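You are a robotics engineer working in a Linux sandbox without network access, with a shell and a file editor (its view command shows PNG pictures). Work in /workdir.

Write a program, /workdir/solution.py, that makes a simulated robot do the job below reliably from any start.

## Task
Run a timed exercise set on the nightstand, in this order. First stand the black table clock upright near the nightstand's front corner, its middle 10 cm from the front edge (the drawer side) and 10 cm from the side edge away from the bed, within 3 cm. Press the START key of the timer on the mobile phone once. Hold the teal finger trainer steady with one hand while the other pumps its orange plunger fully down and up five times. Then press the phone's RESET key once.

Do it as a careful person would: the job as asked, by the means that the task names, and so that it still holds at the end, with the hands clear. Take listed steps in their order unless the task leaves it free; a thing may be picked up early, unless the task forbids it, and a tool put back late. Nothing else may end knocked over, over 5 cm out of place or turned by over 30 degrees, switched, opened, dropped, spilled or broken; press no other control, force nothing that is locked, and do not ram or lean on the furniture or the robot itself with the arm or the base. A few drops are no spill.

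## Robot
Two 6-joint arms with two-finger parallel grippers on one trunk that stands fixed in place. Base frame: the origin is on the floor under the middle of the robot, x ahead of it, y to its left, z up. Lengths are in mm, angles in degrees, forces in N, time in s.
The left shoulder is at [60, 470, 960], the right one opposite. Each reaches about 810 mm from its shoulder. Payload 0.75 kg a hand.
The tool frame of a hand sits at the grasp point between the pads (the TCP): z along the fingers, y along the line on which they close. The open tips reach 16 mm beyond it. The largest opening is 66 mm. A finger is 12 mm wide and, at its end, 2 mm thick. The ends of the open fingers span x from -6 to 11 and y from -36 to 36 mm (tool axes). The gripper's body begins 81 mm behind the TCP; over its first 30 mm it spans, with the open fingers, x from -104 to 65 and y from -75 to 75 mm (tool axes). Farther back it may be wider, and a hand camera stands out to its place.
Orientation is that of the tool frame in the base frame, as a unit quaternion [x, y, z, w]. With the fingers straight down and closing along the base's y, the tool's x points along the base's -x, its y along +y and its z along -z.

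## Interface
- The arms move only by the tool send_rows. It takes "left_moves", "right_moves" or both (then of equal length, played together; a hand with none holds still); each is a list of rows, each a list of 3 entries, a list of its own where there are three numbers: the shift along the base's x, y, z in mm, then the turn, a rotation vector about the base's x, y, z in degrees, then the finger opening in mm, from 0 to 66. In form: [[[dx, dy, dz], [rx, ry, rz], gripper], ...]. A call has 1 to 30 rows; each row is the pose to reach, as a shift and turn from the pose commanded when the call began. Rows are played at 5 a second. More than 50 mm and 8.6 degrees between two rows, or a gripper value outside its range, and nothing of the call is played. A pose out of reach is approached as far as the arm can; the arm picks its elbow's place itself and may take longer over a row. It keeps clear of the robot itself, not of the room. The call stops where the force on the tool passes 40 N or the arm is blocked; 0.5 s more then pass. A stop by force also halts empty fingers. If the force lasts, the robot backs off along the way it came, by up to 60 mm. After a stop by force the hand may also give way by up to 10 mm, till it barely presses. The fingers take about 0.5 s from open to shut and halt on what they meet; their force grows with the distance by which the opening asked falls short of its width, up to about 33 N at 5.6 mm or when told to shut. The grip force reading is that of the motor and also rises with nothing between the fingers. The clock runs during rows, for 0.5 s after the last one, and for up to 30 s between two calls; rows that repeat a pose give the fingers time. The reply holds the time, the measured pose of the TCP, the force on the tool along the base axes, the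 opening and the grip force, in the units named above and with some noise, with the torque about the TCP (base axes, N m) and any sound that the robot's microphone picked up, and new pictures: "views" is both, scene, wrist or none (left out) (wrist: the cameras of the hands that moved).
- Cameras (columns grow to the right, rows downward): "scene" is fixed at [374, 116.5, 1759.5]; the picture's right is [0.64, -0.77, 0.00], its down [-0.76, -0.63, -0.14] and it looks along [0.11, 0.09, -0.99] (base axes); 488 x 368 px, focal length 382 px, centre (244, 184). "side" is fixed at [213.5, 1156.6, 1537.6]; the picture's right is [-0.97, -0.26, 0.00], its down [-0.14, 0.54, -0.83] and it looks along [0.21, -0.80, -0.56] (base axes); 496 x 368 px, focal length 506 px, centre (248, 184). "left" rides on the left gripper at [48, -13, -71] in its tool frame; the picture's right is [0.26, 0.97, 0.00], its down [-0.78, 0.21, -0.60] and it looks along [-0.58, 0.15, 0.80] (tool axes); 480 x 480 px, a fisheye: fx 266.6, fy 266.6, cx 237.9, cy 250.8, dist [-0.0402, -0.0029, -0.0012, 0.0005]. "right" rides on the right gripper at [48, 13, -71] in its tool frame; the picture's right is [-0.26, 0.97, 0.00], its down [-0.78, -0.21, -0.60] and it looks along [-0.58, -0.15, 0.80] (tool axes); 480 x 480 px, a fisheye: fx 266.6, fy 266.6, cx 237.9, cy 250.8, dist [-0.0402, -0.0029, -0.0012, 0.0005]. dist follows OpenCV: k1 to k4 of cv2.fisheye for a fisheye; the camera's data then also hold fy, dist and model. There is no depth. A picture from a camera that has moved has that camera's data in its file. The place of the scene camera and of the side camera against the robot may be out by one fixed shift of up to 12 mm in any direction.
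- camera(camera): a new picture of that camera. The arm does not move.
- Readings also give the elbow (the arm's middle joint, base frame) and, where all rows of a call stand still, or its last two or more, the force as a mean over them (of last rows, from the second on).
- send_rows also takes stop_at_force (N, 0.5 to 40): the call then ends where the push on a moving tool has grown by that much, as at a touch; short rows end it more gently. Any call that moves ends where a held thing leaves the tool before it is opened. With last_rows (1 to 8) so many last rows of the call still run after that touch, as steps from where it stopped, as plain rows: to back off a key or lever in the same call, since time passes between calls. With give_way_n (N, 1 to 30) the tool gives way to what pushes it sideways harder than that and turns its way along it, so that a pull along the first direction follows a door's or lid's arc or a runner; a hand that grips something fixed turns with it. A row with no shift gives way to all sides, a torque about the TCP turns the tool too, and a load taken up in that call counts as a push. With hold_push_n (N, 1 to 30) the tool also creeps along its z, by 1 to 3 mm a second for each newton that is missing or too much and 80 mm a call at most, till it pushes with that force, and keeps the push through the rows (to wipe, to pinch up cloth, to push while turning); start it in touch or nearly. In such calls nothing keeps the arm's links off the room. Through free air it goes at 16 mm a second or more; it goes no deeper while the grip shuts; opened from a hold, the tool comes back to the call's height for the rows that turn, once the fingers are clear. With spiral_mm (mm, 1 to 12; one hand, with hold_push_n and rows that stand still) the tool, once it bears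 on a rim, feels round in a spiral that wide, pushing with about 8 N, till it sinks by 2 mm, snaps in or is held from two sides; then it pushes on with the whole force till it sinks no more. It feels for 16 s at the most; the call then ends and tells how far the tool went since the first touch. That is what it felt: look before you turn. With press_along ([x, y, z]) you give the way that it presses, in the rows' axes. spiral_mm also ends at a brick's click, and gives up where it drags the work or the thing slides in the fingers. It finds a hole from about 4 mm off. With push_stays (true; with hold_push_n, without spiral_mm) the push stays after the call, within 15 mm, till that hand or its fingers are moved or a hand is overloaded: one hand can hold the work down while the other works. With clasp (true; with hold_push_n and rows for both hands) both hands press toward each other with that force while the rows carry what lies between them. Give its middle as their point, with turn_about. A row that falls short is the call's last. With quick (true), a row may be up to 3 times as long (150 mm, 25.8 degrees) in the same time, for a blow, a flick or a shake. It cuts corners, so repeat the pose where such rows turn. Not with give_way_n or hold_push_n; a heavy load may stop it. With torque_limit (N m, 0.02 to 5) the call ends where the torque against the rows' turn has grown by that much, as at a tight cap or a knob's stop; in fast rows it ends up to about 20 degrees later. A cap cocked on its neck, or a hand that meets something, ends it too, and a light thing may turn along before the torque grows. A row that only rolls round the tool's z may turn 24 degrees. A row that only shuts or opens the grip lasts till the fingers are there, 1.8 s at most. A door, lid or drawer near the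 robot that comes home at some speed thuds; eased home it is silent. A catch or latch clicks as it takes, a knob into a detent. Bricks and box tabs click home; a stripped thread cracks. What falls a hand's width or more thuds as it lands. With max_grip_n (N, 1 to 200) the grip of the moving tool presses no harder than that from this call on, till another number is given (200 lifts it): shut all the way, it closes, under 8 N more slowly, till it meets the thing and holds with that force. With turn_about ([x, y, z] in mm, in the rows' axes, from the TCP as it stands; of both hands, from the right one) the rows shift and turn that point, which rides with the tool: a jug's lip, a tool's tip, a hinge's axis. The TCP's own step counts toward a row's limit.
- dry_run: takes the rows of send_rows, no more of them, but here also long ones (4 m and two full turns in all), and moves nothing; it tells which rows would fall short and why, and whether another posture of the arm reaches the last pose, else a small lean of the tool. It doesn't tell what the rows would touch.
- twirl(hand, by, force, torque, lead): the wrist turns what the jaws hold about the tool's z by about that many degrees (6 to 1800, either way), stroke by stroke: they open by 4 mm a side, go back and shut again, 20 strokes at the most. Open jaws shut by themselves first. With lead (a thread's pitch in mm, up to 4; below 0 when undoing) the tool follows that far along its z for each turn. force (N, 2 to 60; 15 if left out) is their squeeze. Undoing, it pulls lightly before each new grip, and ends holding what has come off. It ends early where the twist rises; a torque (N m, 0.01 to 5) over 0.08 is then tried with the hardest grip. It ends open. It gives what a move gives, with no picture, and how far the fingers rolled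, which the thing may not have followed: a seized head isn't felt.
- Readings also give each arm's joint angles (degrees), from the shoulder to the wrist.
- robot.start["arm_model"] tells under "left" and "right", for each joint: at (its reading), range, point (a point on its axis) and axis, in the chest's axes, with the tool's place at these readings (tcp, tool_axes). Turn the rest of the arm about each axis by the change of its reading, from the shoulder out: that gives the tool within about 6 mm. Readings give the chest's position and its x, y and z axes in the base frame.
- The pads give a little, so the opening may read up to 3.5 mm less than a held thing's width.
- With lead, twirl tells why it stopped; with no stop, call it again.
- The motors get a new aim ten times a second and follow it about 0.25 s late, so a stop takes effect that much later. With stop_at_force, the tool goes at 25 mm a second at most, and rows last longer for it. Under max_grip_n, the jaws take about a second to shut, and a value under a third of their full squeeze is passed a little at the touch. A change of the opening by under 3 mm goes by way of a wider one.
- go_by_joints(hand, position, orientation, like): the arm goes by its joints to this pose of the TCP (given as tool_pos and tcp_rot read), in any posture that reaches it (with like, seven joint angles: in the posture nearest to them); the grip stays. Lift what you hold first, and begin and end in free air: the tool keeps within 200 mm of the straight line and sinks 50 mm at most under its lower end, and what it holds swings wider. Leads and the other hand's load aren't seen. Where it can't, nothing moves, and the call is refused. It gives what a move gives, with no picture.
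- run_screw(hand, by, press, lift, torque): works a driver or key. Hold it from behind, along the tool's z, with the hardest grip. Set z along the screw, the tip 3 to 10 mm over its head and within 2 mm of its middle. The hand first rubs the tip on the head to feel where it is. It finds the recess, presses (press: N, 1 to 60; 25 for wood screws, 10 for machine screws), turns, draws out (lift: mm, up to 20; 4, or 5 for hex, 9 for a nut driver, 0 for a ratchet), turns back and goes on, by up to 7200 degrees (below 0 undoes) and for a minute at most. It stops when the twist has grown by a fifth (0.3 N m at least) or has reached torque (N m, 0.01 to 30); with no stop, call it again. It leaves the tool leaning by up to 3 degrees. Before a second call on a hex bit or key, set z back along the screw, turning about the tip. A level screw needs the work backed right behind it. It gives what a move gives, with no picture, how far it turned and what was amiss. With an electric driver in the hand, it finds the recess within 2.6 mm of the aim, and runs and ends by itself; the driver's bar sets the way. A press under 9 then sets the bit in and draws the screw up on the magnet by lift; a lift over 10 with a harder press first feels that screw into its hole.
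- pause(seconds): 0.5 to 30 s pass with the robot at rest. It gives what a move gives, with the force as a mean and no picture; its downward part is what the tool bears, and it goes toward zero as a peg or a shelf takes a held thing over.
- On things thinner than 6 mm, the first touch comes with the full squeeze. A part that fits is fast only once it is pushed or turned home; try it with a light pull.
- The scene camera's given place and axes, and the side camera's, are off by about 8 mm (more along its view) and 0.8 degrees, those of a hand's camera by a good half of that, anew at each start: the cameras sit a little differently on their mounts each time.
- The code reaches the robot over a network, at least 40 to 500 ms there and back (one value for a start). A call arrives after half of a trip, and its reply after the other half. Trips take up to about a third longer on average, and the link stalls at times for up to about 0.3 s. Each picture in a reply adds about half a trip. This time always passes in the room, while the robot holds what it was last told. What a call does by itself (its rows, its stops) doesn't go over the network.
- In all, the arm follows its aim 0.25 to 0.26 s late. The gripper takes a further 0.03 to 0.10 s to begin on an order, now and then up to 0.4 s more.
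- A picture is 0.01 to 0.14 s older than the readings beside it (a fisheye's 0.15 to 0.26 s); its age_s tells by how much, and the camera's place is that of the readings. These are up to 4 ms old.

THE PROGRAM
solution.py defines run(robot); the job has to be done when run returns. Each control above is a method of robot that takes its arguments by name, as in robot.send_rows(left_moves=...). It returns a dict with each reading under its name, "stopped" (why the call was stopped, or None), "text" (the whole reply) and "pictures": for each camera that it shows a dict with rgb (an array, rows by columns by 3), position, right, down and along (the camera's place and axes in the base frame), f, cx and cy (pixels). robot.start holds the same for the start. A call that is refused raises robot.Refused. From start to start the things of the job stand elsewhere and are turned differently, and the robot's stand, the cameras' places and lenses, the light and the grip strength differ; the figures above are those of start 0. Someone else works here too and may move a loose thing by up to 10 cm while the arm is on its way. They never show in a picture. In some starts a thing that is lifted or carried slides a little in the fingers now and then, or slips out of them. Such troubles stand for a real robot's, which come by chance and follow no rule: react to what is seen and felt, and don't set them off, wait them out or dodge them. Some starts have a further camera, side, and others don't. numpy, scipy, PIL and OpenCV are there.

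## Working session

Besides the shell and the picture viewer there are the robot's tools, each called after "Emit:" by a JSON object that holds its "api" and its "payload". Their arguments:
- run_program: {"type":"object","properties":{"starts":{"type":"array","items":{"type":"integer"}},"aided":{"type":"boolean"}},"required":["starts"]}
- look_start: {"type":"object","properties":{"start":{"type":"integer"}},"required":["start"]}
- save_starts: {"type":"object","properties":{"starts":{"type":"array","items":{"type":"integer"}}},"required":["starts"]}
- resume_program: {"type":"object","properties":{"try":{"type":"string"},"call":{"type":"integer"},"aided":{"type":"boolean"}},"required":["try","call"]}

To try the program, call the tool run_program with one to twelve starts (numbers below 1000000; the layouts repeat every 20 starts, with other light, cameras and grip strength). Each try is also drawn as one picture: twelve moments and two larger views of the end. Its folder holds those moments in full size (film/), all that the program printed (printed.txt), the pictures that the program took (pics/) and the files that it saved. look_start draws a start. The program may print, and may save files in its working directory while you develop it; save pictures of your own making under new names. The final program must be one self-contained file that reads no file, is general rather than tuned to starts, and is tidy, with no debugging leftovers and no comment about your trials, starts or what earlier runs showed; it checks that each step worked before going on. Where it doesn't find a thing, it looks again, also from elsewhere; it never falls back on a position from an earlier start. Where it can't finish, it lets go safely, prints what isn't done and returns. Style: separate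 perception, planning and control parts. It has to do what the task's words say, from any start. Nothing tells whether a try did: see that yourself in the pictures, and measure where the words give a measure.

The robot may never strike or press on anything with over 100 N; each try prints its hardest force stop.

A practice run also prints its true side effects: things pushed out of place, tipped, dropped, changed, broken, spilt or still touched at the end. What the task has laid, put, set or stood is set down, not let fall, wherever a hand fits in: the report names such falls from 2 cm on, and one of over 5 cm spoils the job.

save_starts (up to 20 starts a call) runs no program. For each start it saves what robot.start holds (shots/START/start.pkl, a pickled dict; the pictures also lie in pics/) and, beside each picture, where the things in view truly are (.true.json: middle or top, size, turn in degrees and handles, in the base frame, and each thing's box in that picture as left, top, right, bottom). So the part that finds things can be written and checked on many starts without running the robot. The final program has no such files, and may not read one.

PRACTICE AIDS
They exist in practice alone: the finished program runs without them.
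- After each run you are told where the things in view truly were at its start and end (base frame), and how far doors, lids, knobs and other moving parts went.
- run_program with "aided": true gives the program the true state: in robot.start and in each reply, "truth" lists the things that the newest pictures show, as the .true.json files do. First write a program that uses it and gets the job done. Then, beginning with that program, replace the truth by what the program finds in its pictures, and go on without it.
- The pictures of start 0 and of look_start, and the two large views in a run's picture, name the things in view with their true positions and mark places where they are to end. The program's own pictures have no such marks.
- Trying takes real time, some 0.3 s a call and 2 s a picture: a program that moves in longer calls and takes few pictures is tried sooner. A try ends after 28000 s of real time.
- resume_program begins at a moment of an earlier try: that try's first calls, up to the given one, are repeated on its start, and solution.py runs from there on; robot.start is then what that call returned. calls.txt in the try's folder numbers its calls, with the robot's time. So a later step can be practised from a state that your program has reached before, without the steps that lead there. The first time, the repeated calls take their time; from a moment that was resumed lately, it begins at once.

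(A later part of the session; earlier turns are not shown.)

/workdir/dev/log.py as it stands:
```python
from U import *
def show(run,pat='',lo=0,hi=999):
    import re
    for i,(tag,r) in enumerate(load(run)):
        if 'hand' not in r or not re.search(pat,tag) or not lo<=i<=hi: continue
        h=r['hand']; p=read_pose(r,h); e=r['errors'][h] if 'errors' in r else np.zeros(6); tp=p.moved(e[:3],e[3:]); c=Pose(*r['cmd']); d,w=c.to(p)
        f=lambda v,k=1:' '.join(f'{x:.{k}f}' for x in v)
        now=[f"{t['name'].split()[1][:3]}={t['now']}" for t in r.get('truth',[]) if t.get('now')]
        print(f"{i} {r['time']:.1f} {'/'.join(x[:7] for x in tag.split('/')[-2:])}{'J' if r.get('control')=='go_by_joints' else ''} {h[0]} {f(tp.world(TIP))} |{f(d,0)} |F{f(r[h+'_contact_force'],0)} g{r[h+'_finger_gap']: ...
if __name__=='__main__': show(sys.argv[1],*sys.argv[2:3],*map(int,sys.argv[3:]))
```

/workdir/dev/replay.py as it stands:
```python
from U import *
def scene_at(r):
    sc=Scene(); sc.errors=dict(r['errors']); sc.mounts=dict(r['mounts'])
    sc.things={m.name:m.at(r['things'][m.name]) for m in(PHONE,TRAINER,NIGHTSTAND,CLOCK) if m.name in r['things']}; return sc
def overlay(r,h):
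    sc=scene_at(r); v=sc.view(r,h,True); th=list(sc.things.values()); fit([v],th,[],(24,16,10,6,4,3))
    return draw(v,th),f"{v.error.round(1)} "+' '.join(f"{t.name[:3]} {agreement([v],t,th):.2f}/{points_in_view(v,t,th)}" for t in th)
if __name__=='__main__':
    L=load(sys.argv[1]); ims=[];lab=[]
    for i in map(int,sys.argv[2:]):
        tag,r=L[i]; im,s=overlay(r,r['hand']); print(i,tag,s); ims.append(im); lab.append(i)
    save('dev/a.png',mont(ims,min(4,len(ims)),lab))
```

```bash
cd /workdir && cat src/p3_plan.py src/p4_control.py
```

```text
# =============================================================================
# Planning: poses of the hands that are in reach and clear of things
# =============================================================================

TIP = np.array([10., 0., 16.])  # the corner of the shut fingers that touches, in the tool frame
OPEN, SHUT = 66., 0.
APPROACH, STANDOFF = 150., 80.  # how far from the grasp the open hand takes its first and its last look
HOVER = 30.  # how far above a key or the plunger the fingertips take their last look
HOLD_HOVER = PLUNGER_TOP - TRAINER_TOP + 18  # the same for the trainer's body, clear of the plunger
TRAVEL_HEIGHT = TOP_HEIGHT + CLOCK_HEIGHT + 45
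CARRY_LIFT = PLUNGER_TOP + 24
KEY_AIM = np.array([-2., 0., 1.])  # from a key's middle to where the tip lands, in the phone's frame
GOAL = np.array([-215., 170., 0.])  # the clock's place, 10 cm in from two edges, in the nightstand's frame

# Balls (x, y, z, radius) round a hand, with room for its errors.
FINGER_BALLS = np.array([(6, 1, 10, 7), (3, 4, -5, 13), (1, 9, -25, 21), (5, 12, -52, 30)], float)
BODY_BALLS = np.array([*((x, y, -95, 26) for x in (-12, 22) for y in range(-60, 61, 30)), (50, 0, -76, 30),
                       (-45, 0, -118, 28), (-82, 0, -106, 36), (0, 0, -140, 42), (0, 0, -190, 46)], float)


def hand_axes(heading, tilt, roll=0):
    """Fingers that lean by tilt from straight down toward heading; unrolled, they close level."""
    return yawed(heading) @ rotation((0, 180 - tilt, 0)) @ yawed(roll)


class Arm:
    """The geometry of one arm."""

    def __init__(self, start, hand):
        model = start['arm_model'][hand]
        chest = Pose(start['chest position'], np.transpose(start['chest axes']))
        joints = chest.world([model['point'][1], model['point'][3], model['point'][5], model['tcp']])
        self.name, self.shoulder = hand, joints[0]
        self.upper_arm, self.forearm, self.hand_length = np.linalg.norm(np.diff(joints, axis=0), axis=1)

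    def heading(self, point):
        return np.degrees(np.arctan2(point[1] - self.shoulder[1], point[0] - self.shoulder[0]))

    def outward(self, pose):
        return unit((pose.position - self.shoulder) * (1, 1, 0))

    def wrist(self, pose):
        return pose.world((0, 0, -self.hand_length))

    def shoulder_axis(self, pose):
        return unit(np.cross(self.wrist(pose) - self.shoulder, UP))

    def elbow(self, pose):
        span = self.wrist(pose) - self.shoulder
        length = np.linalg.norm(span)
        cosine = (self.upper_arm ** 2 + length ** 2 - self.forearm ** 2) / (2 * self.upper_arm * length)
        turn = rotation(self.shoulder_axis(pose) * np.degrees(np.arccos(min(cosine, 1))))
        return self.shoulder + turn @ unit(span) * self.upper_arm

    def spare_reach(self, pose):
        return self.upper_arm + self.forearm - np.linalg.norm(self.wrist(pose) - self.shoulder)

    def overreach(self, pose):
        """How much farther out the pose lies than the arm can lift a load without its force reading too high."""
        return max(0, 88 - self.spare_reach(pose))

    def stretched(self, pose, like):
        """The pose, moved outward if need be, so that a load that is far out at like is not drawn in."""
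        drawn_in = max(0, self.overreach(like) - self.overreach(pose))
        return pose.moved(self.outward(pose) * drawn_in)

    def strain(self, pose):
        """A cost for a nearly straight elbow, or for a wrist that is nearly straight or near its stop."""
        bend = np.degrees(np.arccos(unit(self.wrist(pose) - self.elbow(pose)) @ pose.axes[:, 2]))
        spare = self.spare_reach(pose)
        return (0.25 * max(0, 65 - spare) + 0.6 * max(0, 40 - spare) + 5 * max(0, 15 - spare)
                + 0.5 * max(0, 20 - bend, 5 * (bend - 95)) + 4 * max(0, 12 - bend))

    def swung(self, pose, rise):
        """The pose raised by the shoulder joint alone, so that the other joints' friction plays no part."""
        axis, span = self.shoulder_axis(pose), pose.position - self.shoulder
        radius = np.linalg.norm(np.cross(axis, span))
        turn = axis * np.degrees(np.arcsin((span[2] + rise) / radius) - np.arcsin(span[2] / radius))
        return pose.moved(rotation(turn) @ span - span, turn)

    def above(self, pose, height):
        """The pose raised till the fingertips are at that height: swung at first, then drawn back."""
        rise = max(0, height - pose.world(TIP)[2])
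        pose = self.swung(pose, min(rise, HOLD_HOVER))
        return pose.moved(pose.axes[:, 2] * max(0, rise - HOLD_HOVER) / min(pose.axes[2, 2], -0.6))

    def balls(self, pose, gap=0):
        fingers = [np.c_[finger(FINGER_BALLS[:, :3], gap, side), FINGER_BALLS[:, 3]] for side in (-1, 1)]
        hand = np.vstack([*fingers, BODY_BALLS])
        forearm = np.linspace(self.wrist(pose), self.elbow(pose), 7)[1:]
        return np.vstack([np.c_[pose.world(hand[:, :3]), hand[:, 3]], np.c_[forearm, np.full(6, 45)]])


def clearance(balls, things, touched=None):
    """The least room between the balls and the things, but for the part that is to be touched."""
    return min((part.distance(thing.local(balls[:, :3])) - balls[:, 3]).min()
               for thing in things for part in thing.parts if part.kind == 'solid' and part is not touched)


def room_between(balls, others):
    return (cdist(balls[:, :3], others[:, :3]) - balls[:, 3:] - others[:, 3]).min()


def crowding(room):
    return 1.5 * max(0, 15 - room) + 4 * max(0, 7 - room)


def touch_options(scene, arm, points, touched, depth=0., tilts=range(15, 56, 8)):
    """Ways to press shut fingers that deep into one of the points, as (cost, pose, balls), best first."""
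    options = []
    for point, aside, tilt, roll in itertools.product(points, range(-60, 61, 20), tilts, (-50, -25, 0, 25, 50)):
        axes = hand_axes(arm.heading(point) + aside, tilt, roll)
        pose = Pose(point - axes @ TIP, axes)
        awkward = 0.04 * abs(aside) + 0.05 * abs(roll) + 0.008 * (tilt - 20) ** 2
        if awkward + arm.strain(scene.reading_for(pose, arm.name)) < 40:
            way = [arm.swung(pose, -depth), *(arm.above(pose, height) for height in np.linspace(point[2] + HOVER, TRAVEL_HEIGHT, 4))]
            strain = max(arm.strain(scene.reading_for(stage, arm.name)) for stage in way)
            balls = np.vstack([arm.balls(stage) for stage in way])
            body = arm.balls(way[0])[2 * len(FINGER_BALLS):]
            room = min(clearance(balls, scene.things.values(), touched), clearance(body, scene.things.values()))
            options.append((awkward + strain + crowding(room), pose, balls))
    return sorted(options, key=lambda option: option[0])


def cheapest(options, what):
    """The plan of the best (cost, plan) option, if it is good enough."""
    cost, plan = min(options, key=lambda option: option[0], default=(np.inf, None))
    if cost > 80:
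        raise Failure(f'no clear way in reach to {what}')
    return plan


def plan_key(scene, arm, key, other_arm):
    """The axes of the hand for pressing the key, clear of the balls round the other arm."""
    options = touch_options(scene, arm, [scene.things['phone'].world(KEYS[key])], PHONE.parts[-1], tilts=range(26, 45, 3))
    return cheapest([(cost + 2 * crowding(room_between(way, other_arm)), pose.axes) for cost, pose, way in options],
                    f'the {key} key')


def plan_exercise(scene, holder, pumper):
    """The spot on the trainer (its own frame) and the axes for holding it, and the axes for pumping."""
    trainer = scene.things['trainer']
    spots = trainer.world(block((-22, 0, 22), (-33, 33), (TRAINER_TOP,)))
    holds = touch_options(scene, holder, spots, TRAINER.parts[0])[:80]
    pumps = touch_options(scene, pumper, [trainer.world(PLUNGER_TOP * UP)], TRAINER.parts[1], PLUNGER_TRAVEL)[:80]
    options = []
    for hold_cost, hold, _ in holds:
        holding = holder.balls(hold)
        for pump_cost, pump, way in pumps:
            room = room_between(holding, way)
            options.append((hold_cost + pump_cost + 2 * crowding(room), (trainer.local(hold.world(TIP)), hold.axes, pump.axes)))
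    return cheapest(options, 'hold and pump the trainer')


def grasp_pose(clock, grip, backed=0.):
    """The hand's pose for the grip, which is a pose in the clock's frame, or that far before it."""
    return Pose(clock.world(grip.world((0, 0, -backed))), yawed(clock.pose[2]) @ grip.axes)


def plan_clock(scene, arm):
    """The grip across the clock's thickness, and the clock as it is to stand.

    A low grip is best: from it, a clock that slips is guided by the fingers till it stands."""
    def strain(*poses):
        return max(arm.strain(scene.reading_for(pose, arm.name)) for pose in poses)

    clock, nightstand = scene.things['clock'], scene.things['nightstand']
    trainer, goal = scene.things['trainer'].world((0, 0, 0)), nightstand.world(GOAL)
    others = [thing for thing in scene.things.values() if thing is not clock]
    foot = filled(level(oblong(91, 57), 5))
    end = 180 * (abs(wrapped(arm.heading(clock.pose) - clock.pose[2])) > 90)
    options = []
    for tilt, height in itertools.product(range(26, 69, 3), (52, 60, 70, 78, 85, 100)):
        grip = Pose(height * UP, hand_axes(end, tilt))
        way = [grasp_pose(clock, grip, backed) for backed in (0, STANDOFF / 2, STANDOFF, APPROACH)]
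        balls = np.vstack([arm.balls(pose, OPEN) for pose in way])
        body = arm.balls(way[0])[2 * len(FINGER_BALLS):]
        room = min(clearance(balls, others), clearance(body, [clock]) + 8, (body[:, 2] - body[:, 3]).min() - TOP_HEIGHT + 3)
        grasp_cost = strain(*way) + crowding(room) + 0.1 * tilt + 0.5 * (height - 52)
        grasp_cost += min(arm.overreach(scene.reading_for(way[0], arm.name)), 25)
        for offset, aside in itertools.product([(0, 0), *circle(8)[::3]], range(-30, 31, 10) if grasp_cost < 80 else ()):
            place = nightstand.world(GOAL + (*offset, 0))
            placed = clock.at((*place[:2], arm.heading(place) + aside - end))
            pose = grasp_pose(placed, grip)
            balls = [arm.balls(pose, OPEN), arm.balls(grasp_pose(placed, grip, STANDOFF / 2).moved(-12 * UP), OPEN)]
            room = clearance(np.vstack([*balls, np.c_[placed.world(foot), np.zeros(len(foot))]]), others)
            cost = strain(pose, arm.above(pose, TRAVEL_HEIGHT), *way[0].line_to(pose, 4)[1:-1]) + crowding(room)
            cost += 0.8 * np.hypot(*offset) + 0.1 * abs(wrapped(placed.pose[2] - clock.pose[2]))
            cost += 1.2 * (np.linalg.norm(goal - trainer) - np.linalg.norm(place - trainer))
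            options.append((grasp_cost + cost, (grip, placed)))
    return cheapest(options, 'move the clock')


# =============================================================================
# Control: moving one hand
# =============================================================================

SAG, REST_SAG, DROOP = 38., 20., 10.  # how far a rising, a resting and a sinking arm stay under their command
RESTING_PULL, REACH_STIFFNESS = 4., 7.  # the inward force read at rest, and its growth for each mm that the reach trails


class Upset(Exception):
    """Something was not as expected; the step has to look again and start over."""


class Link:
    """The robot, its newest readings and pictures, the hands' commands, and the clicks that it has heard."""

    def __init__(self, robot):
        self.robot, self.reply, self.commands, self.clicks = robot, robot.start, {}, 0

    def call(self, control, **arguments):
        reply = getattr(self.robot, control)(**arguments)
        self.reply = {**self.reply, **reply}
        self.clicks += str(reply.get('heard')).count('click')
        if reply.get('stopped'):
            self.commands.clear()  # a stop leaves both arms at rest where they are
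        return self.reply


class Hand:
    """Moves one arm. Poses are true ones; commands are in the terms of the arm's readings."""

    def __init__(self, link, scene, name):
        self.link, self.scene, self.name = link, scene, name
        self.arm = Arm(link.robot.start, name)
        self.opening = OPEN
        self.free_lag = 0.  # the lag when it last came down through free air

    @property
    def reading(self):
        return read_pose(self.link.reply, self.name)

    @property
    def command(self):
        return self.link.commands.setdefault(self.name, self.arm.swung(self.reading, REST_SAG))

    @property
    def pose(self):
        return self.scene.true_pose(self.reading, self.name)

    @property
    def tip(self):
        return self.pose.world(TIP)

    @property
    def gap(self):
        return self.link.reply[self.name + '_finger_gap']

    @property
    def slack(self):
        """The command, drawn in till it no longer pulls the elbow open."""
        outward = self.arm.outward(self.reading)
        pull = max(0, -outward @ self.link.reply[self.name + '_contact_force'] - RESTING_PULL)
        return self.command.moved(-outward * pull / REACH_STIFFNESS)

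    @property
    def lag(self):
        """How far the hand stays above its command."""
        return self.reading.position[2] - self.command.position[2]

    @property
    def push(self):
        """The lag that comes from bearing on something; 2 mm of it are about 1 N."""
        return self.lag - self.free_lag

    def command_for(self, pose, rise=DROOP):
        return self.arm.swung(self.scene.reading_for(pose, self.name), rise)

    def send(self, control, command, **arguments):
        reply = self.link.call(control, **arguments)
        if reply['stopped'] or 'out of reach' in reply['text']:
            self.link.commands.pop(self.name, None)
            raise Upset(f"the {self.name} hand fell short ({reply['stopped'] or 'out of reach'})")
        self.link.commands[self.name] = command

    def play(self, commands, opening=None, pace=35., rest=1, look=False):
        """Goes through the commands on straight lines, at pace mm a row."""
        self.opening = self.opening if opening is None else opening
        path = []
        for start, end in zip([self.command, *commands], commands):
            shift, turn = start.to(end)
            path += start.line_to(end, int(max(np.linalg.norm(shift) / pace, np.linalg.norm(turn) / 7)) + 1)
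        path += path[-1:] * rest
        for first in range(0, len(path), 30):
            part = path[first:first + 30]
            rows = [[shift.tolist(), turn.tolist(), self.opening] for shift, turn in map(self.command.to, part)]
            views = 'wrist' if look and first + 30 >= len(path) else 'none'
            self.send('send_rows', part[-1], **{self.name + '_moves': rows}, views=views)

    def swing(self, rise, slant=0., **options):
        """Swings up or down; with a slant, the elbow opens by that many mm for each mm of the rise."""
        outward, steps = self.arm.outward(self.command), np.linspace(0, rise, int(abs(rise) / 50) + 2)[1:]
        self.play([self.arm.swung(self.command.moved(outward * slant * step), step) for step in steps], **options)

    def wait(self, seconds):
        self.play([self.command], rest=round(5 * seconds) - 1)

    def lift(self, height, **options):
        """Swings up till the fingertips are about at that height."""
        for _ in range(4):
            self.swing(height - self.tip[2] + max(self.lag + SAG, 0), **options)
            if self.tip[2] > height - 5:
                return
        raise Upset(f'the {self.name} hand does not rise')

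    def withdraw(self):
        """Rises off what it touches and clear of all things."""
        if self.tip[2] < TRAVEL_HEIGHT - 20:
            clear = self.command_for(self.arm.above(self.pose, TRAVEL_HEIGHT), SAG)
            self.play([self.arm.swung(self.command, self.lag + SAG + 15), clear], rest=0)

    def travel(self, pose, **options):
        """Withdraws and goes across to the pose; going by the joints takes the wrist through straight."""
        self.withdraw()
        command = self.command_for(pose, SAG)
        posture = [*self.link.reply[self.name + '_joint angles'][:4], 0, 0, 0]
        with contextlib.suppress(self.link.robot.Refused):
            self.send('go_by_joints', command, hand=self.name, position=command.position.tolist(),
                      orientation=Rotation.from_matrix(command.axes).as_quat().tolist(), like=posture)
        self.play([command], **options)

    def check(self, name):
        """Tracks the named thing in the picture of the last move."""
        if not self.scene.track(self.link.reply, self.name, name):
            raise Upset(f'the {name} or a thing beside it is not where it was')

    def steer(self, name, miss, tolerance):
        """Shifts the hand, looking each time, till the miss that it measures is small."""
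        for _ in range(8):
            self.check(name)
            if np.linalg.norm(miss()) < tolerance:
                return
            if np.linalg.norm(miss()) > 35:
                break
            self.play([self.command.moved(miss())], rest=2, look=True)
        raise Upset(f'the {self.name} hand does not settle at the {name}')

    def hover(self, name, spot, axes, height=HOVER):
        """Brings the shut fingertips that high over the spot of the named thing, looking on the way."""
        def above(rise):
            point = self.scene.things[name].world(spot)
            return self.arm.above(Pose(point - axes @ TIP, axes), point[2] + rise)

        self.travel(above(TRAVEL_HEIGHT - TOP_HEIGHT - spot[2]), opening=SHUT, look=True)
        for rise in sorted({height, max(height, PLUNGER_TOP - spot[2] + HOVER)}, reverse=True):
            self.check(name)
            self.play([self.command_for(above(rise))], rest=2, look=True)
        self.free_lag = self.lag

    def aim(self, name, spot, tolerance):
        """Steers the hovering fingertips to where a swing down lands them on the spot."""
        def miss():
            target = self.scene.things[name].world(spot)
            return (target - self.arm.swung(self.pose, target[2] - self.tip[2]).world(TIP)) * (1, 1, 0)

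        self.steer(name, miss, tolerance)

    def lowered(self, height, push=0.):
        """The command that swings the fingertips down to the height, and pushes that hard there."""
        return self.arm.swung(self.slack, self.push - push - max(self.tip[2] - height, 0))

    def bear(self, push, pace, height=np.inf):
        """Swings down till it pushes that hard: straight to the height, if it is known, else in steps."""
        for _ in range(10):
            self.play([self.lowered(height, push)], pace=pace)
            if self.push > push - 4:
                return
            if self.tip[2] < TOP_HEIGHT + 20:
                break
        raise Upset(f'the {self.name} hand meets nothing')

    def sink(self, height):
        """Swings down in steps to a hard stop, which is trusted at once under that height.

        Returns a command that reaches the stop, and the fingertips' height there."""
        reaching, lowest = self.slack, self.tip[2]
        with contextlib.suppress(Upset):
            while self.push < 42:
                self.play([self.arm.swung(self.slack, -6)], pace=10)
                sunk, lowest = lowest - self.tip[2], min(lowest, self.tip[2])
                if sunk > 0.7:
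                    reaching = self.slack
                elif lowest < height:
                    break
        return self.arm.swung(reaching, -3), lowest

    def creep(self, height):
        """Presses a key whose top is at the height; returns whether it clicked.

        A tip that slides on a key makes it count twice. So the hand stops just above the key, with
        no pull left on its elbow, and is left to settle by its own weight."""
        clicks, heights = self.link.clicks, []
        for gap in (12., 3.5, 3.5):
            if self.tip[2] > height + gap + 1:
                self.play([self.lowered(height + gap)], pace=15)
                self.free_lag = self.lag
        while self.link.clicks == clicks:
            heights.append(self.tip[2])
            if self.push > 8 or len(heights) > 60:
                return False
            if len(heights) % 4 == 0 and heights[-4] - heights[-1] < 0.15:
                self.swing(-1.5)
            else:
                self.wait(1.2)
        self.wait(5.6)
        return True
```

```bash
cd /workdir && cat src/p5_job.py
```

```text
# =============================================================================
# Control: the job
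# =============================================================================

STROKES = 5
HOLD_PUSH, PUMP_PUSH = 22., 23.
WEIGHT_SAG = 9.  # how much lower the hand hangs with the clock in it
SETTING_GAP = 20.  # from this height the clock is set down by feel
# Poses from which the hands' cameras see the tabletop; the later ones serve for looking again.
LOOKOUTS = [{'left': Pose((300, 370, 1030), hand_axes(-55, 38)), 'right': Pose((340, -80, 1040), hand_axes(45, 27))},
            {'left': Pose((400, 330, 1010), hand_axes(-70, 35)), 'right': Pose((380, -60, 1000), hand_axes(30, 30))},
            {'left': Pose((260, 260, 1060), hand_axes(-35, 35)), 'right': Pose((400, -130, 1060), hand_axes(70, 32))}]
# Poses in which the open fingers stand out against the wall.
FINGER_CHECKS = {'left': [Pose((340, 330, 1040), hand_axes(heading, 55)) for heading in (-42, -25, -60)],
                 'right': [Pose((370, -130, 1060), hand_axes(heading, 55)) for heading in (10, -5, 25)]}


class Job:
    """The right hand moves the clock and holds the trainer; the left hand presses keys and pumps."""

    def __init__(self, robot):
        self.link, self.scene = Link(robot), Scene()
        self.hands = self.left, self.right = [Hand(self.link, self.scene, name) for name in HANDS]
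        self.clicked = {}  # for each key that has been pressed, whether it clicked
        self.exercise_plan = None
        self.slides = self.strokes = 0

    # ---- looking

    def calibrate_cameras(self):
        for hand in self.hands:
            best = 0.
            for pose in FINGER_CHECKS[hand.name]:
                hand.travel(pose, opening=OPEN, rest=2, look=True)
                opened = self.link.reply
                hand.play([hand.command], opening=SHUT, rest=4, look=True)
                mount, score = camera_mount(opened, self.link.reply, hand.name)
                if score > best:
                    self.scene.mounts[hand.name], best = mount, score
                if best > 0.68:
                    break

    def look_around(self):
        self.exercise_plan = None
        for lookout in LOOKOUTS:
            for hand in self.hands:
                hand.travel(lookout[hand.name], opening=OPEN, rest=2)
            cameras = self.link.robot.start['pictures']
            missing = self.scene.survey({camera: self.link.call('camera', camera=camera) for camera in cameras})
            if not missing:
                return
        raise Failure('cannot find the ' + ' and the '.join(missing))

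    # ---- the clock

    def clock_miss(self):
        return np.linalg.norm(self.scene.things['clock'].pose[:2] - self.scene.things['nightstand'].world(GOAL)[:2])

    def holds_clock(self):
        return self.right.opening == SHUT and 38 < self.right.gap < 58

    def approach_clock(self, grip):
        """Brings the open fingers round the clock; returns the grip that they have come to."""
        hand = self.right

        def backed(distance):
            return grasp_pose(self.scene.things['clock'], grip, distance)

        def miss():
            across = backed(0).axes[:, 1]
            return across * (across @ (backed(0).position - hand.pose.position))

        hand.travel(backed(APPROACH), opening=OPEN, look=True)
        hand.check('clock')
        hand.play([hand.command_for(backed(STANDOFF))], rest=2, look=True)
        hand.steer('clock', miss, 2.)
        hand.play([hand.command.moved(*hand.pose.to(backed(0)))], pace=15, rest=2)
        clock = self.scene.things['clock']
        return Pose(clock.local(hand.pose.position), yawed(-clock.pose[2]) @ hand.pose.axes)

    def grip_clock(self):
        self.right.play([self.right.command], opening=SHUT, rest=5)
        self.right.free_lag = -DROOP - WEIGHT_SAG
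        if not self.holds_clock():
            raise Upset('the fingers did not close on the clock')

    def move_loaded(self, move):
        """Takes a move up again after a stop: far out, the joints' friction alone can read as a great force."""
        for _ in range(4):
            with contextlib.suppress(Upset):
                return move()
            if not self.holds_clock():
                raise Upset('the clock slipped out of the fingers')
        raise Upset('the hand does not get on with the clock')

    def lift_clock(self):
        """Returns how far the clock has slid in the fingers; after a long slide it had better be gripped anew."""
        hand, taken = self.right, self.right.pose
        height, slant = hand.tip[2] + CARRY_LIFT, min(hand.arm.overreach(hand.reading) / 330, 0.14)
        self.move_loaded(lambda: hand.lift(height, slant=slant, pace=20, look=True))
        slide = max(0, self.scene.clock_slide(self.link.reply, hand.name, taken))
        if slide > 10 and self.slides < 5:
            self.slides += 1
            raise Upset(f'the clock slid by {slide:.0f} mm in the fingers')
        return slide

    def carry_clock(self, place, slide):
        """Takes the lifted clock over the other things, till the hand is a little above the pose place."""
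        hand = self.right
        over = hand.command_for(place, CARRY_LIFT + slide + SAG)
        near = hand.command_for(place, SETTING_GAP + slide + DROOP + WEIGHT_SAG)
        self.move_loaded(lambda: hand.play([hand.arm.stretched(pose, hand.reading) for pose in hand.command.line_to(over, 4)], pace=25))
        self.move_loaded(lambda: hand.play([near], pace=15, rest=2))

    def release_clock(self):
        """Opens the hand and backs it out; a clock that it holds is first lowered till its weight is taken."""
        hand = self.right
        if self.holds_clock():
            with contextlib.suppress(Upset):
                hand.bear(18, pace=6)
        hand.play([hand.command], opening=OPEN, rest=3)
        hand.play([hand.command_for(hand.pose.moved(-STANDOFF * hand.pose.axes[:, 2]), SAG)], pace=25, rest=0)

    def move_clock(self):
        grip, placed = plan_clock(self.scene, self.right.arm)
        place = grasp_pose(placed, self.approach_clock(grip))
        try:
            self.grip_clock()
            slide = self.lift_clock()
            self.carry_clock(place, slide)
        finally:
            self.release_clock()

    def place_clock(self, tolerance):
        """Moves the clock till it is seen standing within tolerance of its place."""
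        moves = 0
        while self.clock_miss() > tolerance:
            if moves == 3:
                raise Failure('the clock does not come to stand at its place')
            self.move_clock()
            self.look_around()
            moves += 1

    # ---- the timer

    def key_has_worked(self, key):
        """Judges by the timer's bar in the last picture, or else by the click."""
        full = self.scene.timer_is_full(self.link.reply, self.left.name)
        return self.clicked[key] if full is None else full == (key == 'RESET')

    def press_key(self, key):
        hand, spot = self.left, KEYS[key] + KEY_AIM
        hand.hover('phone', spot, plan_key(self.scene, hand.arm, key, self.right.arm.balls(self.right.pose)))
        hand.aim('phone', spot, 1.5)
        if key in self.clicked and self.key_has_worked(key):
            return
        self.clicked[key] = False
        self.clicked[key] = hand.creep(TOP_HEIGHT + spot[2])
        hand.lift(TOP_HEIGHT + spot[2] + HOVER, pace=45, rest=2, look=True)
        hand.check('phone')
        if not self.key_has_worked(key):
            raise Upset(f'the timer did not follow the {key} key')

    # ---- the trainer

    def prepare_exercise(self):
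        """Brings the holding hand over the trainer, so that the set fits into the timer's run."""
        if self.exercise_plan is None:
            spot, holding, pumping = plan_exercise(self.scene, self.right.arm, self.left.arm)
            self.right.hover('trainer', spot, holding, HOLD_HOVER)
            self.right.aim('trainer', spot, 2.5)
            self.exercise_plan = spot, pumping

    def hold_trainer(self):
        """Presses on the trainer's body, unless the hand does so already."""
        holder, height = self.right, TOP_HEIGHT + TRAINER_TOP
        if holder.push < HOLD_PUSH / 2:
            holder.bear(HOLD_PUSH, pace=10, height=height)
        if abs(holder.tip[2] - height) > 8:
            raise Upset('the trainer is not held')

    def exercise(self):
        holder, pumper = self.right, self.left
        if self.strokes == STROKES:
            return
        self.prepare_exercise()
        spot, pumping = self.exercise_plan
        self.link.call('camera', camera=holder.name)
        holder.aim('trainer', spot, 4.)
        self.hold_trainer()
        pumper.hover('trainer', PLUNGER_TOP * UP, pumping)
        pumper.aim('trainer', PLUNGER_TOP * UP, 5.)
        self.pump()
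        pumper.withdraw()
        holder.travel(LOOKOUTS[0][holder.name])

    def pump(self):
        """The first stroke feels for the plunger's stop; the others have to get as deep.

        The hand is drawn in a little at the bottom and let out at the top, so that the elbow shares the load."""
        hand, stop = self.left, TOP_HEIGHT + PLUNGER_TOP - PLUNGER_TRAVEL
        leeway = 2 * hand.arm.outward(hand.pose)
        down, bottom = hand.lowered(stop, PUMP_PUSH).moved(-leeway / 2), -np.inf
        while self.strokes < STROKES:
            with contextlib.suppress(Upset):  # a stop by force lets the plunger back only a little
                hand.play([hand.arm.swung(down.moved(leeway), 18), down], pace=25)
            if hand.tip[2] > bottom + 0.5:
                self.hold_trainer()
                down, bottom = hand.sink(stop + 1.5)
            if not stop - 7 < bottom < stop + 4:
                raise Upset('the plunger did not go fully down')
            self.strokes += 1
            self.hold_trainer()
            hand.lift(bottom + PLUNGER_TRAVEL + 9, slant=0.035)

    # ---- the whole

    def attempt(self, step, *arguments):
        """Runs the step; after an upset, it looks around and runs it again."""
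        for number in range(8):
            try:
                if number:
                    self.look_around()
                return step(*arguments)
            except Upset as upset:
                print(f'Setback: {upset}.')
        raise Failure('too many setbacks')

    def finish(self):
        self.look_around()
        self.place_clock(26.)

    def run(self):
        steps = {'calibrate the hand cameras': (self.calibrate_cameras,),
                 'find the things': (self.look_around,),
                 'stand the clock at its place': (self.place_clock, 22.),
                 'get ready to hold the trainer': (self.prepare_exercise,),
                 'press START': (self.press_key, 'START'),
                 'pump the trainer': (self.exercise,),
                 'press RESET': (self.press_key, 'RESET'),
                 'check that the clock still stands at its place': (self.finish,)}
        try:
            for name in list(steps):
                self.attempt(*steps[name])
                del steps[name]
        except (Failure, self.link.robot.Refused) as reason:
            for hand in self.hands:
                with contextlib.suppress(Upset, self.link.robot.Refused):
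                    hand.travel(LOOKOUTS[0][hand.name])
            print(f'Stopped: {reason}. Not done: {"; ".join(steps)}. Strokes made: {self.strokes} of {STROKES}.')


def run(robot):
    Job(robot).run()
```

```bash
cd /workdir && cat dev/counter.py && cat dev/wrap.py && ls runs | tail -30 && ls runs/042*/ runs/042*/pics | head -60
```

```text
from replay import *
def faces(run):
    """Rectified side faces of the trainer after the last stroke, best view for each."""
    L=load(run); last=max([i for i,(t,r) in enumerate(L) if 'pump' in t] or [0]); out={}
    for i,(t,r) in enumerate(L):
        if i<=last: continue
        for c in r.get('pictures',{}):
            sc=scene_at(r if 'trainer' in r['things'] else L[last][1]); v=sc.view(r,c,c in HANDS); th=list(sc.things.values()); tr=sc.things['trainer']
            for s in (-1,1):
                n=yawed(tr.pose[2])@(s,0,0); mid=tr.world((37*s,0,18)); e=v.pose()[0]-mid; q=unit(e)@n*v.focal/np.linalg.norm(e)
                if q>out.get(s,(0.1,))[0] and v.usable[v.index(v.project(mid))]: out[s]=(q,v,th,tr)
    ims=[]
    for s,(q,v,th,tr) in out.items():
        align(v,th); fit([v],th,[tr],(6,4,3))
        y,z=np.meshgrid(np.arange(-30,30,.4)*s,np.arange(38,-2,-.4)); im=v.colours(v.project(tr.world(np.stack([0*y+37*s,y,z],-1))))
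        ims.append((255*((im-im.min())/(np.percentile(im,99)-im.min())).clip(0,1)**.7).astype(np.uint8))
    return ims
if __name__=='__main__':
    ims=[];lab=[]
    for a in sys.argv[1:]:
        for d in sorted(glob.glob(f'runs/{a}*')):
            for im in faces(d[5:]+'/'): ims.append(im); lab.append(d.split('start')[1])
    save('dev/a.png',mont(ims,6,lab))


# ---- development logging ----
import pickle, sys, time, traceback
LOG = []
_call = Link.call
def call(self, control, **kw):
    fr = sys._getframe(1); names = []; hand = None; job = None; cmd = None
    while fr is not None and not (fr.f_code.co_name == 'run' and 'robot' in fr.f_locals):
        me = fr.f_locals.get('self')
        if isinstance(me, Hand) and hand is None: hand = me; cmd = fr.f_locals['command'] if fr.f_code.co_name == 'send' else me.command
        if isinstance(me, Job): job = me
        if fr.f_code.co_name not in ('play', 'send', 'attempt', '<dictcomp>', 'run'): names.append(fr.f_code.co_name)
        fr = fr.f_back
    old = self.reply; n0 = self.clicks; self.reply = {**self.reply, 'heard': None}
    try: r = _call(self, control, **kw)
    except Exception as e: print('refused', control, names, str(e)[:200]); raise
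    d = dict(r); d['kw'] = kw; d['control'] = control
    if d.get('pictures') is old.get('pictures'): d['pictures'] = {}
    if job:
        d['things'] = {n: t.pose.copy() for n, t in job.scene.things.items()}
        d['errors'] = dict(job.scene.errors); d['mounts'] = dict(job.scene.mounts)
        d['state'] = dict(strokes=job.strokes, clicked=dict(job.clicked), hands={h.name: (h.command.position, h.command.axes, h.opening, h.free_lag) for h in job.hands})
    if hand: d['hand'] = hand.name; d['cmd'] = (cmd.position, cmd.axes)
    LOG.append(('/'.join(names[::-1]), d))
    return r
Link.call = call
_run = run
def run(robot):
    LOG.append(('start', robot.start))
    try: _run(robot)
    except Exception: traceback.print_exc(file=sys.stdout)
    finally: pickle.dump(LOG, open('log.pkl', 'wb'))
031_start54
031_start55
031_start56
032_start24
032_start42
032_start57
032_start59
032_start61
032_start67
033_start61
034_start61
035_start61
036_start61
037_start61
037_start69
037_start71
037_start72
037_start73
037_start75
037_start76
037_start79
037_start83
037_start85
037_start86
037_start87
038_start76
039_start85
040_start76
041_start85
042_start87
runs/042_start87/:
calls.txt
film
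film.png
log.pkl
pics
printed.txt
solution.py

runs/042_start87/pics:
089_left.json
089_left.png
131_scene.json
131_scene.png
132_right.json
132_right.png
133_left.json
133_left.png
134_side.json
134_side.png
136_right.json
136_right.png
```

```bash
cd /workdir && sed -i "s/r if 'trainer' in r\['things'\]/r if 'trainer' in r.get('things',{})/" dev/counter.py && python dev/counter.py 042; cat runs/042_start87/printed.txt | tail -20; python dev/log.py 042_start87/ | cut -c1-170 | tail -70
```

```text
1 130.7 pump/deep l 455.2 54.7 786.7 |7 -5 17 |F-3 3 14 g0  plu=13.6   
2 131.7 sink/deep l 455.4 54.5 785.3 |8 -6 21 |F4 -3 19 g0  plu=15.0   
3 132.6 sink/deep l 455.5 54.5 785.2 |10 -8 27 |F-9 9 20 g0  plu=15.0   
4 134.1 swing/deep l 459.2 52.3 813.8 |-5 7 -33 |F1 -1 -7 g0    
5 136.1 pump/deep l 457.2 53.1 790.7 |23 -19 75 |F0 1 6 g0  plu=9.7 stopped in row 7 (left hand): the force on the tool passed its limit at 40 N (the readings  
6 137.6 hold_tr/bear r 482.9 30.7 770.4 |3 3 10 |F-4 -4 12 g0  plu=9.3   
7 138.6 sink/deep l 457.3 53.0 791.1 |-3 2 -14 |F-3 4 9 g0  plu=9.1   
8 139.5 sink/deep l 457.3 53.0 791.1 |-1 1 -8 |F-10 9 12 g0  plu=9.1   
9 140.4 sink/deep l 457.3 52.9 790.1 |1 -1 -3 |F2 -0 14 g0  plu=10.2   
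10 141.5 sink/deep l 457.5 53.2 786.5 |2 -2 -0 |F-10 10 13 g0  plu=13.7   
11 142.4 sink/deep l 457.4 53.0 785.2 |4 -4 4 |F6 -4 18 g0  plu=15.0   
12 143.4 sink/deep l 457.4 53.0 785.2 |6 -5 10 |F-9 9 21 g0  plu=15.0   
13 144.9 swing/deep l 459.8 51.1 806.0 |-6 6 -41 |F13 -12 -7 g0    
14 146.5 pump/deep l 458.9 52.3 785.1 |6 -5 7 |F-1 1 16 g0  plu=15.0   
15 148.0 swing/deep l 460.3 51.6 804.7 |-6 6 -42 |F13 -11 -6 g0    
16 149.9 pump/deep l 460.1 52.3 789.4 |19 -15 56 |F2 -1 7 g0  plu=11.1 stopped in row 7 (left hand): the force on the tool passed its limit at 40 N (the readings  
17 151.5 hold_tr/bear r 483.6 32.4 770.3 |3 3 10 |F-9 -7 16 g0  plu=10.4   
18 152.4 sink/deep l 460.4 52.0 790.1 |-2 2 -14 |F4 -2 11 g0  plu=10.1   
19 153.4 sink/deep l 460.5 52.0 790.6 |-1 1 -7 |F-17 14 10 g0  plu=9.6   
20 154.3 sink/deep l 460.4 51.9 788.8 |2 -2 -3 |F-6 6 12 g0  plu=11.1   
21 155.2 sink/deep l 460.5 51.9 787.1 |3 -3 1 |F5 -4 15 g0  plu=12.9   
22 156.2 sink/deep l 460.1 52.0 784.8 |4 -4 5 |F-7 7 15 g0  plu=15.0   
23 157.1 sink/deep l 460.2 51.9 784.6 |6 -6 11 |F5 -3 20 g0  plu=15.0   
24 158.7 swing/deep l 463.4 50.3 805.2 |-5 5 -41 |F10 -7 -6 g0    
25 160.2 pump/deep l 461.5 51.2 785.4 |7 -6 9 |F2 -2 15 g0  plu=14.6   
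26 161.2 sink/deep l 461.6 51.2 784.9 |8 -7 14 |F6 -4 19 g0  plu=15.0   
27 162.7 swing/deep l 462.8 50.9 804.2 |-6 6 -43 |F4 -3 -9 g0    
28 164.0 withdra/deep l 463.5 70.8 913.0 |-2 -1 -37 |F14 -13 -2 g0    
29 166.2 travel/withdra r 483.6 -90.1 903.4 |0 1 -26 |F15 9 -5 g0    
30 168.5 _run/travelJ r 332.4 -80.8 1035.4 |3 2 -18 |F10 11 2 g0    
31 169.4 _run/travel r 332.2 -80.8 1035.5 |3 2 -18 |F8 9 1 g0    
32 171.6 look_ar/travelJ l 291.7 368.5 1046.5 |2 0 -3 |F9 -3 4 g0    
33 173.9 travel/deep l 291.8 368.6 1046.6 |2 0 -3 |F-0 -0 0 g66    
34 174.7 look_ar/travelJ r 336.9 -84.8 1041.8 |2 2 -17 |F5 8 1 g0    
35 177.1 look_ar/travel r 336.8 -85.7 1041.7 |2 1 -17 |F-4 -7 -6 g66    
40 182.8 _run/travelJ r 378.6 -67.9 1010.8 |-2 -5 -8 |F-7 -14 -3 g66    
41 183.8 _run/travel r 380.3 -66.4 1011.9 |-1 -3 -7 |F-5 -8 0 g66    P
```

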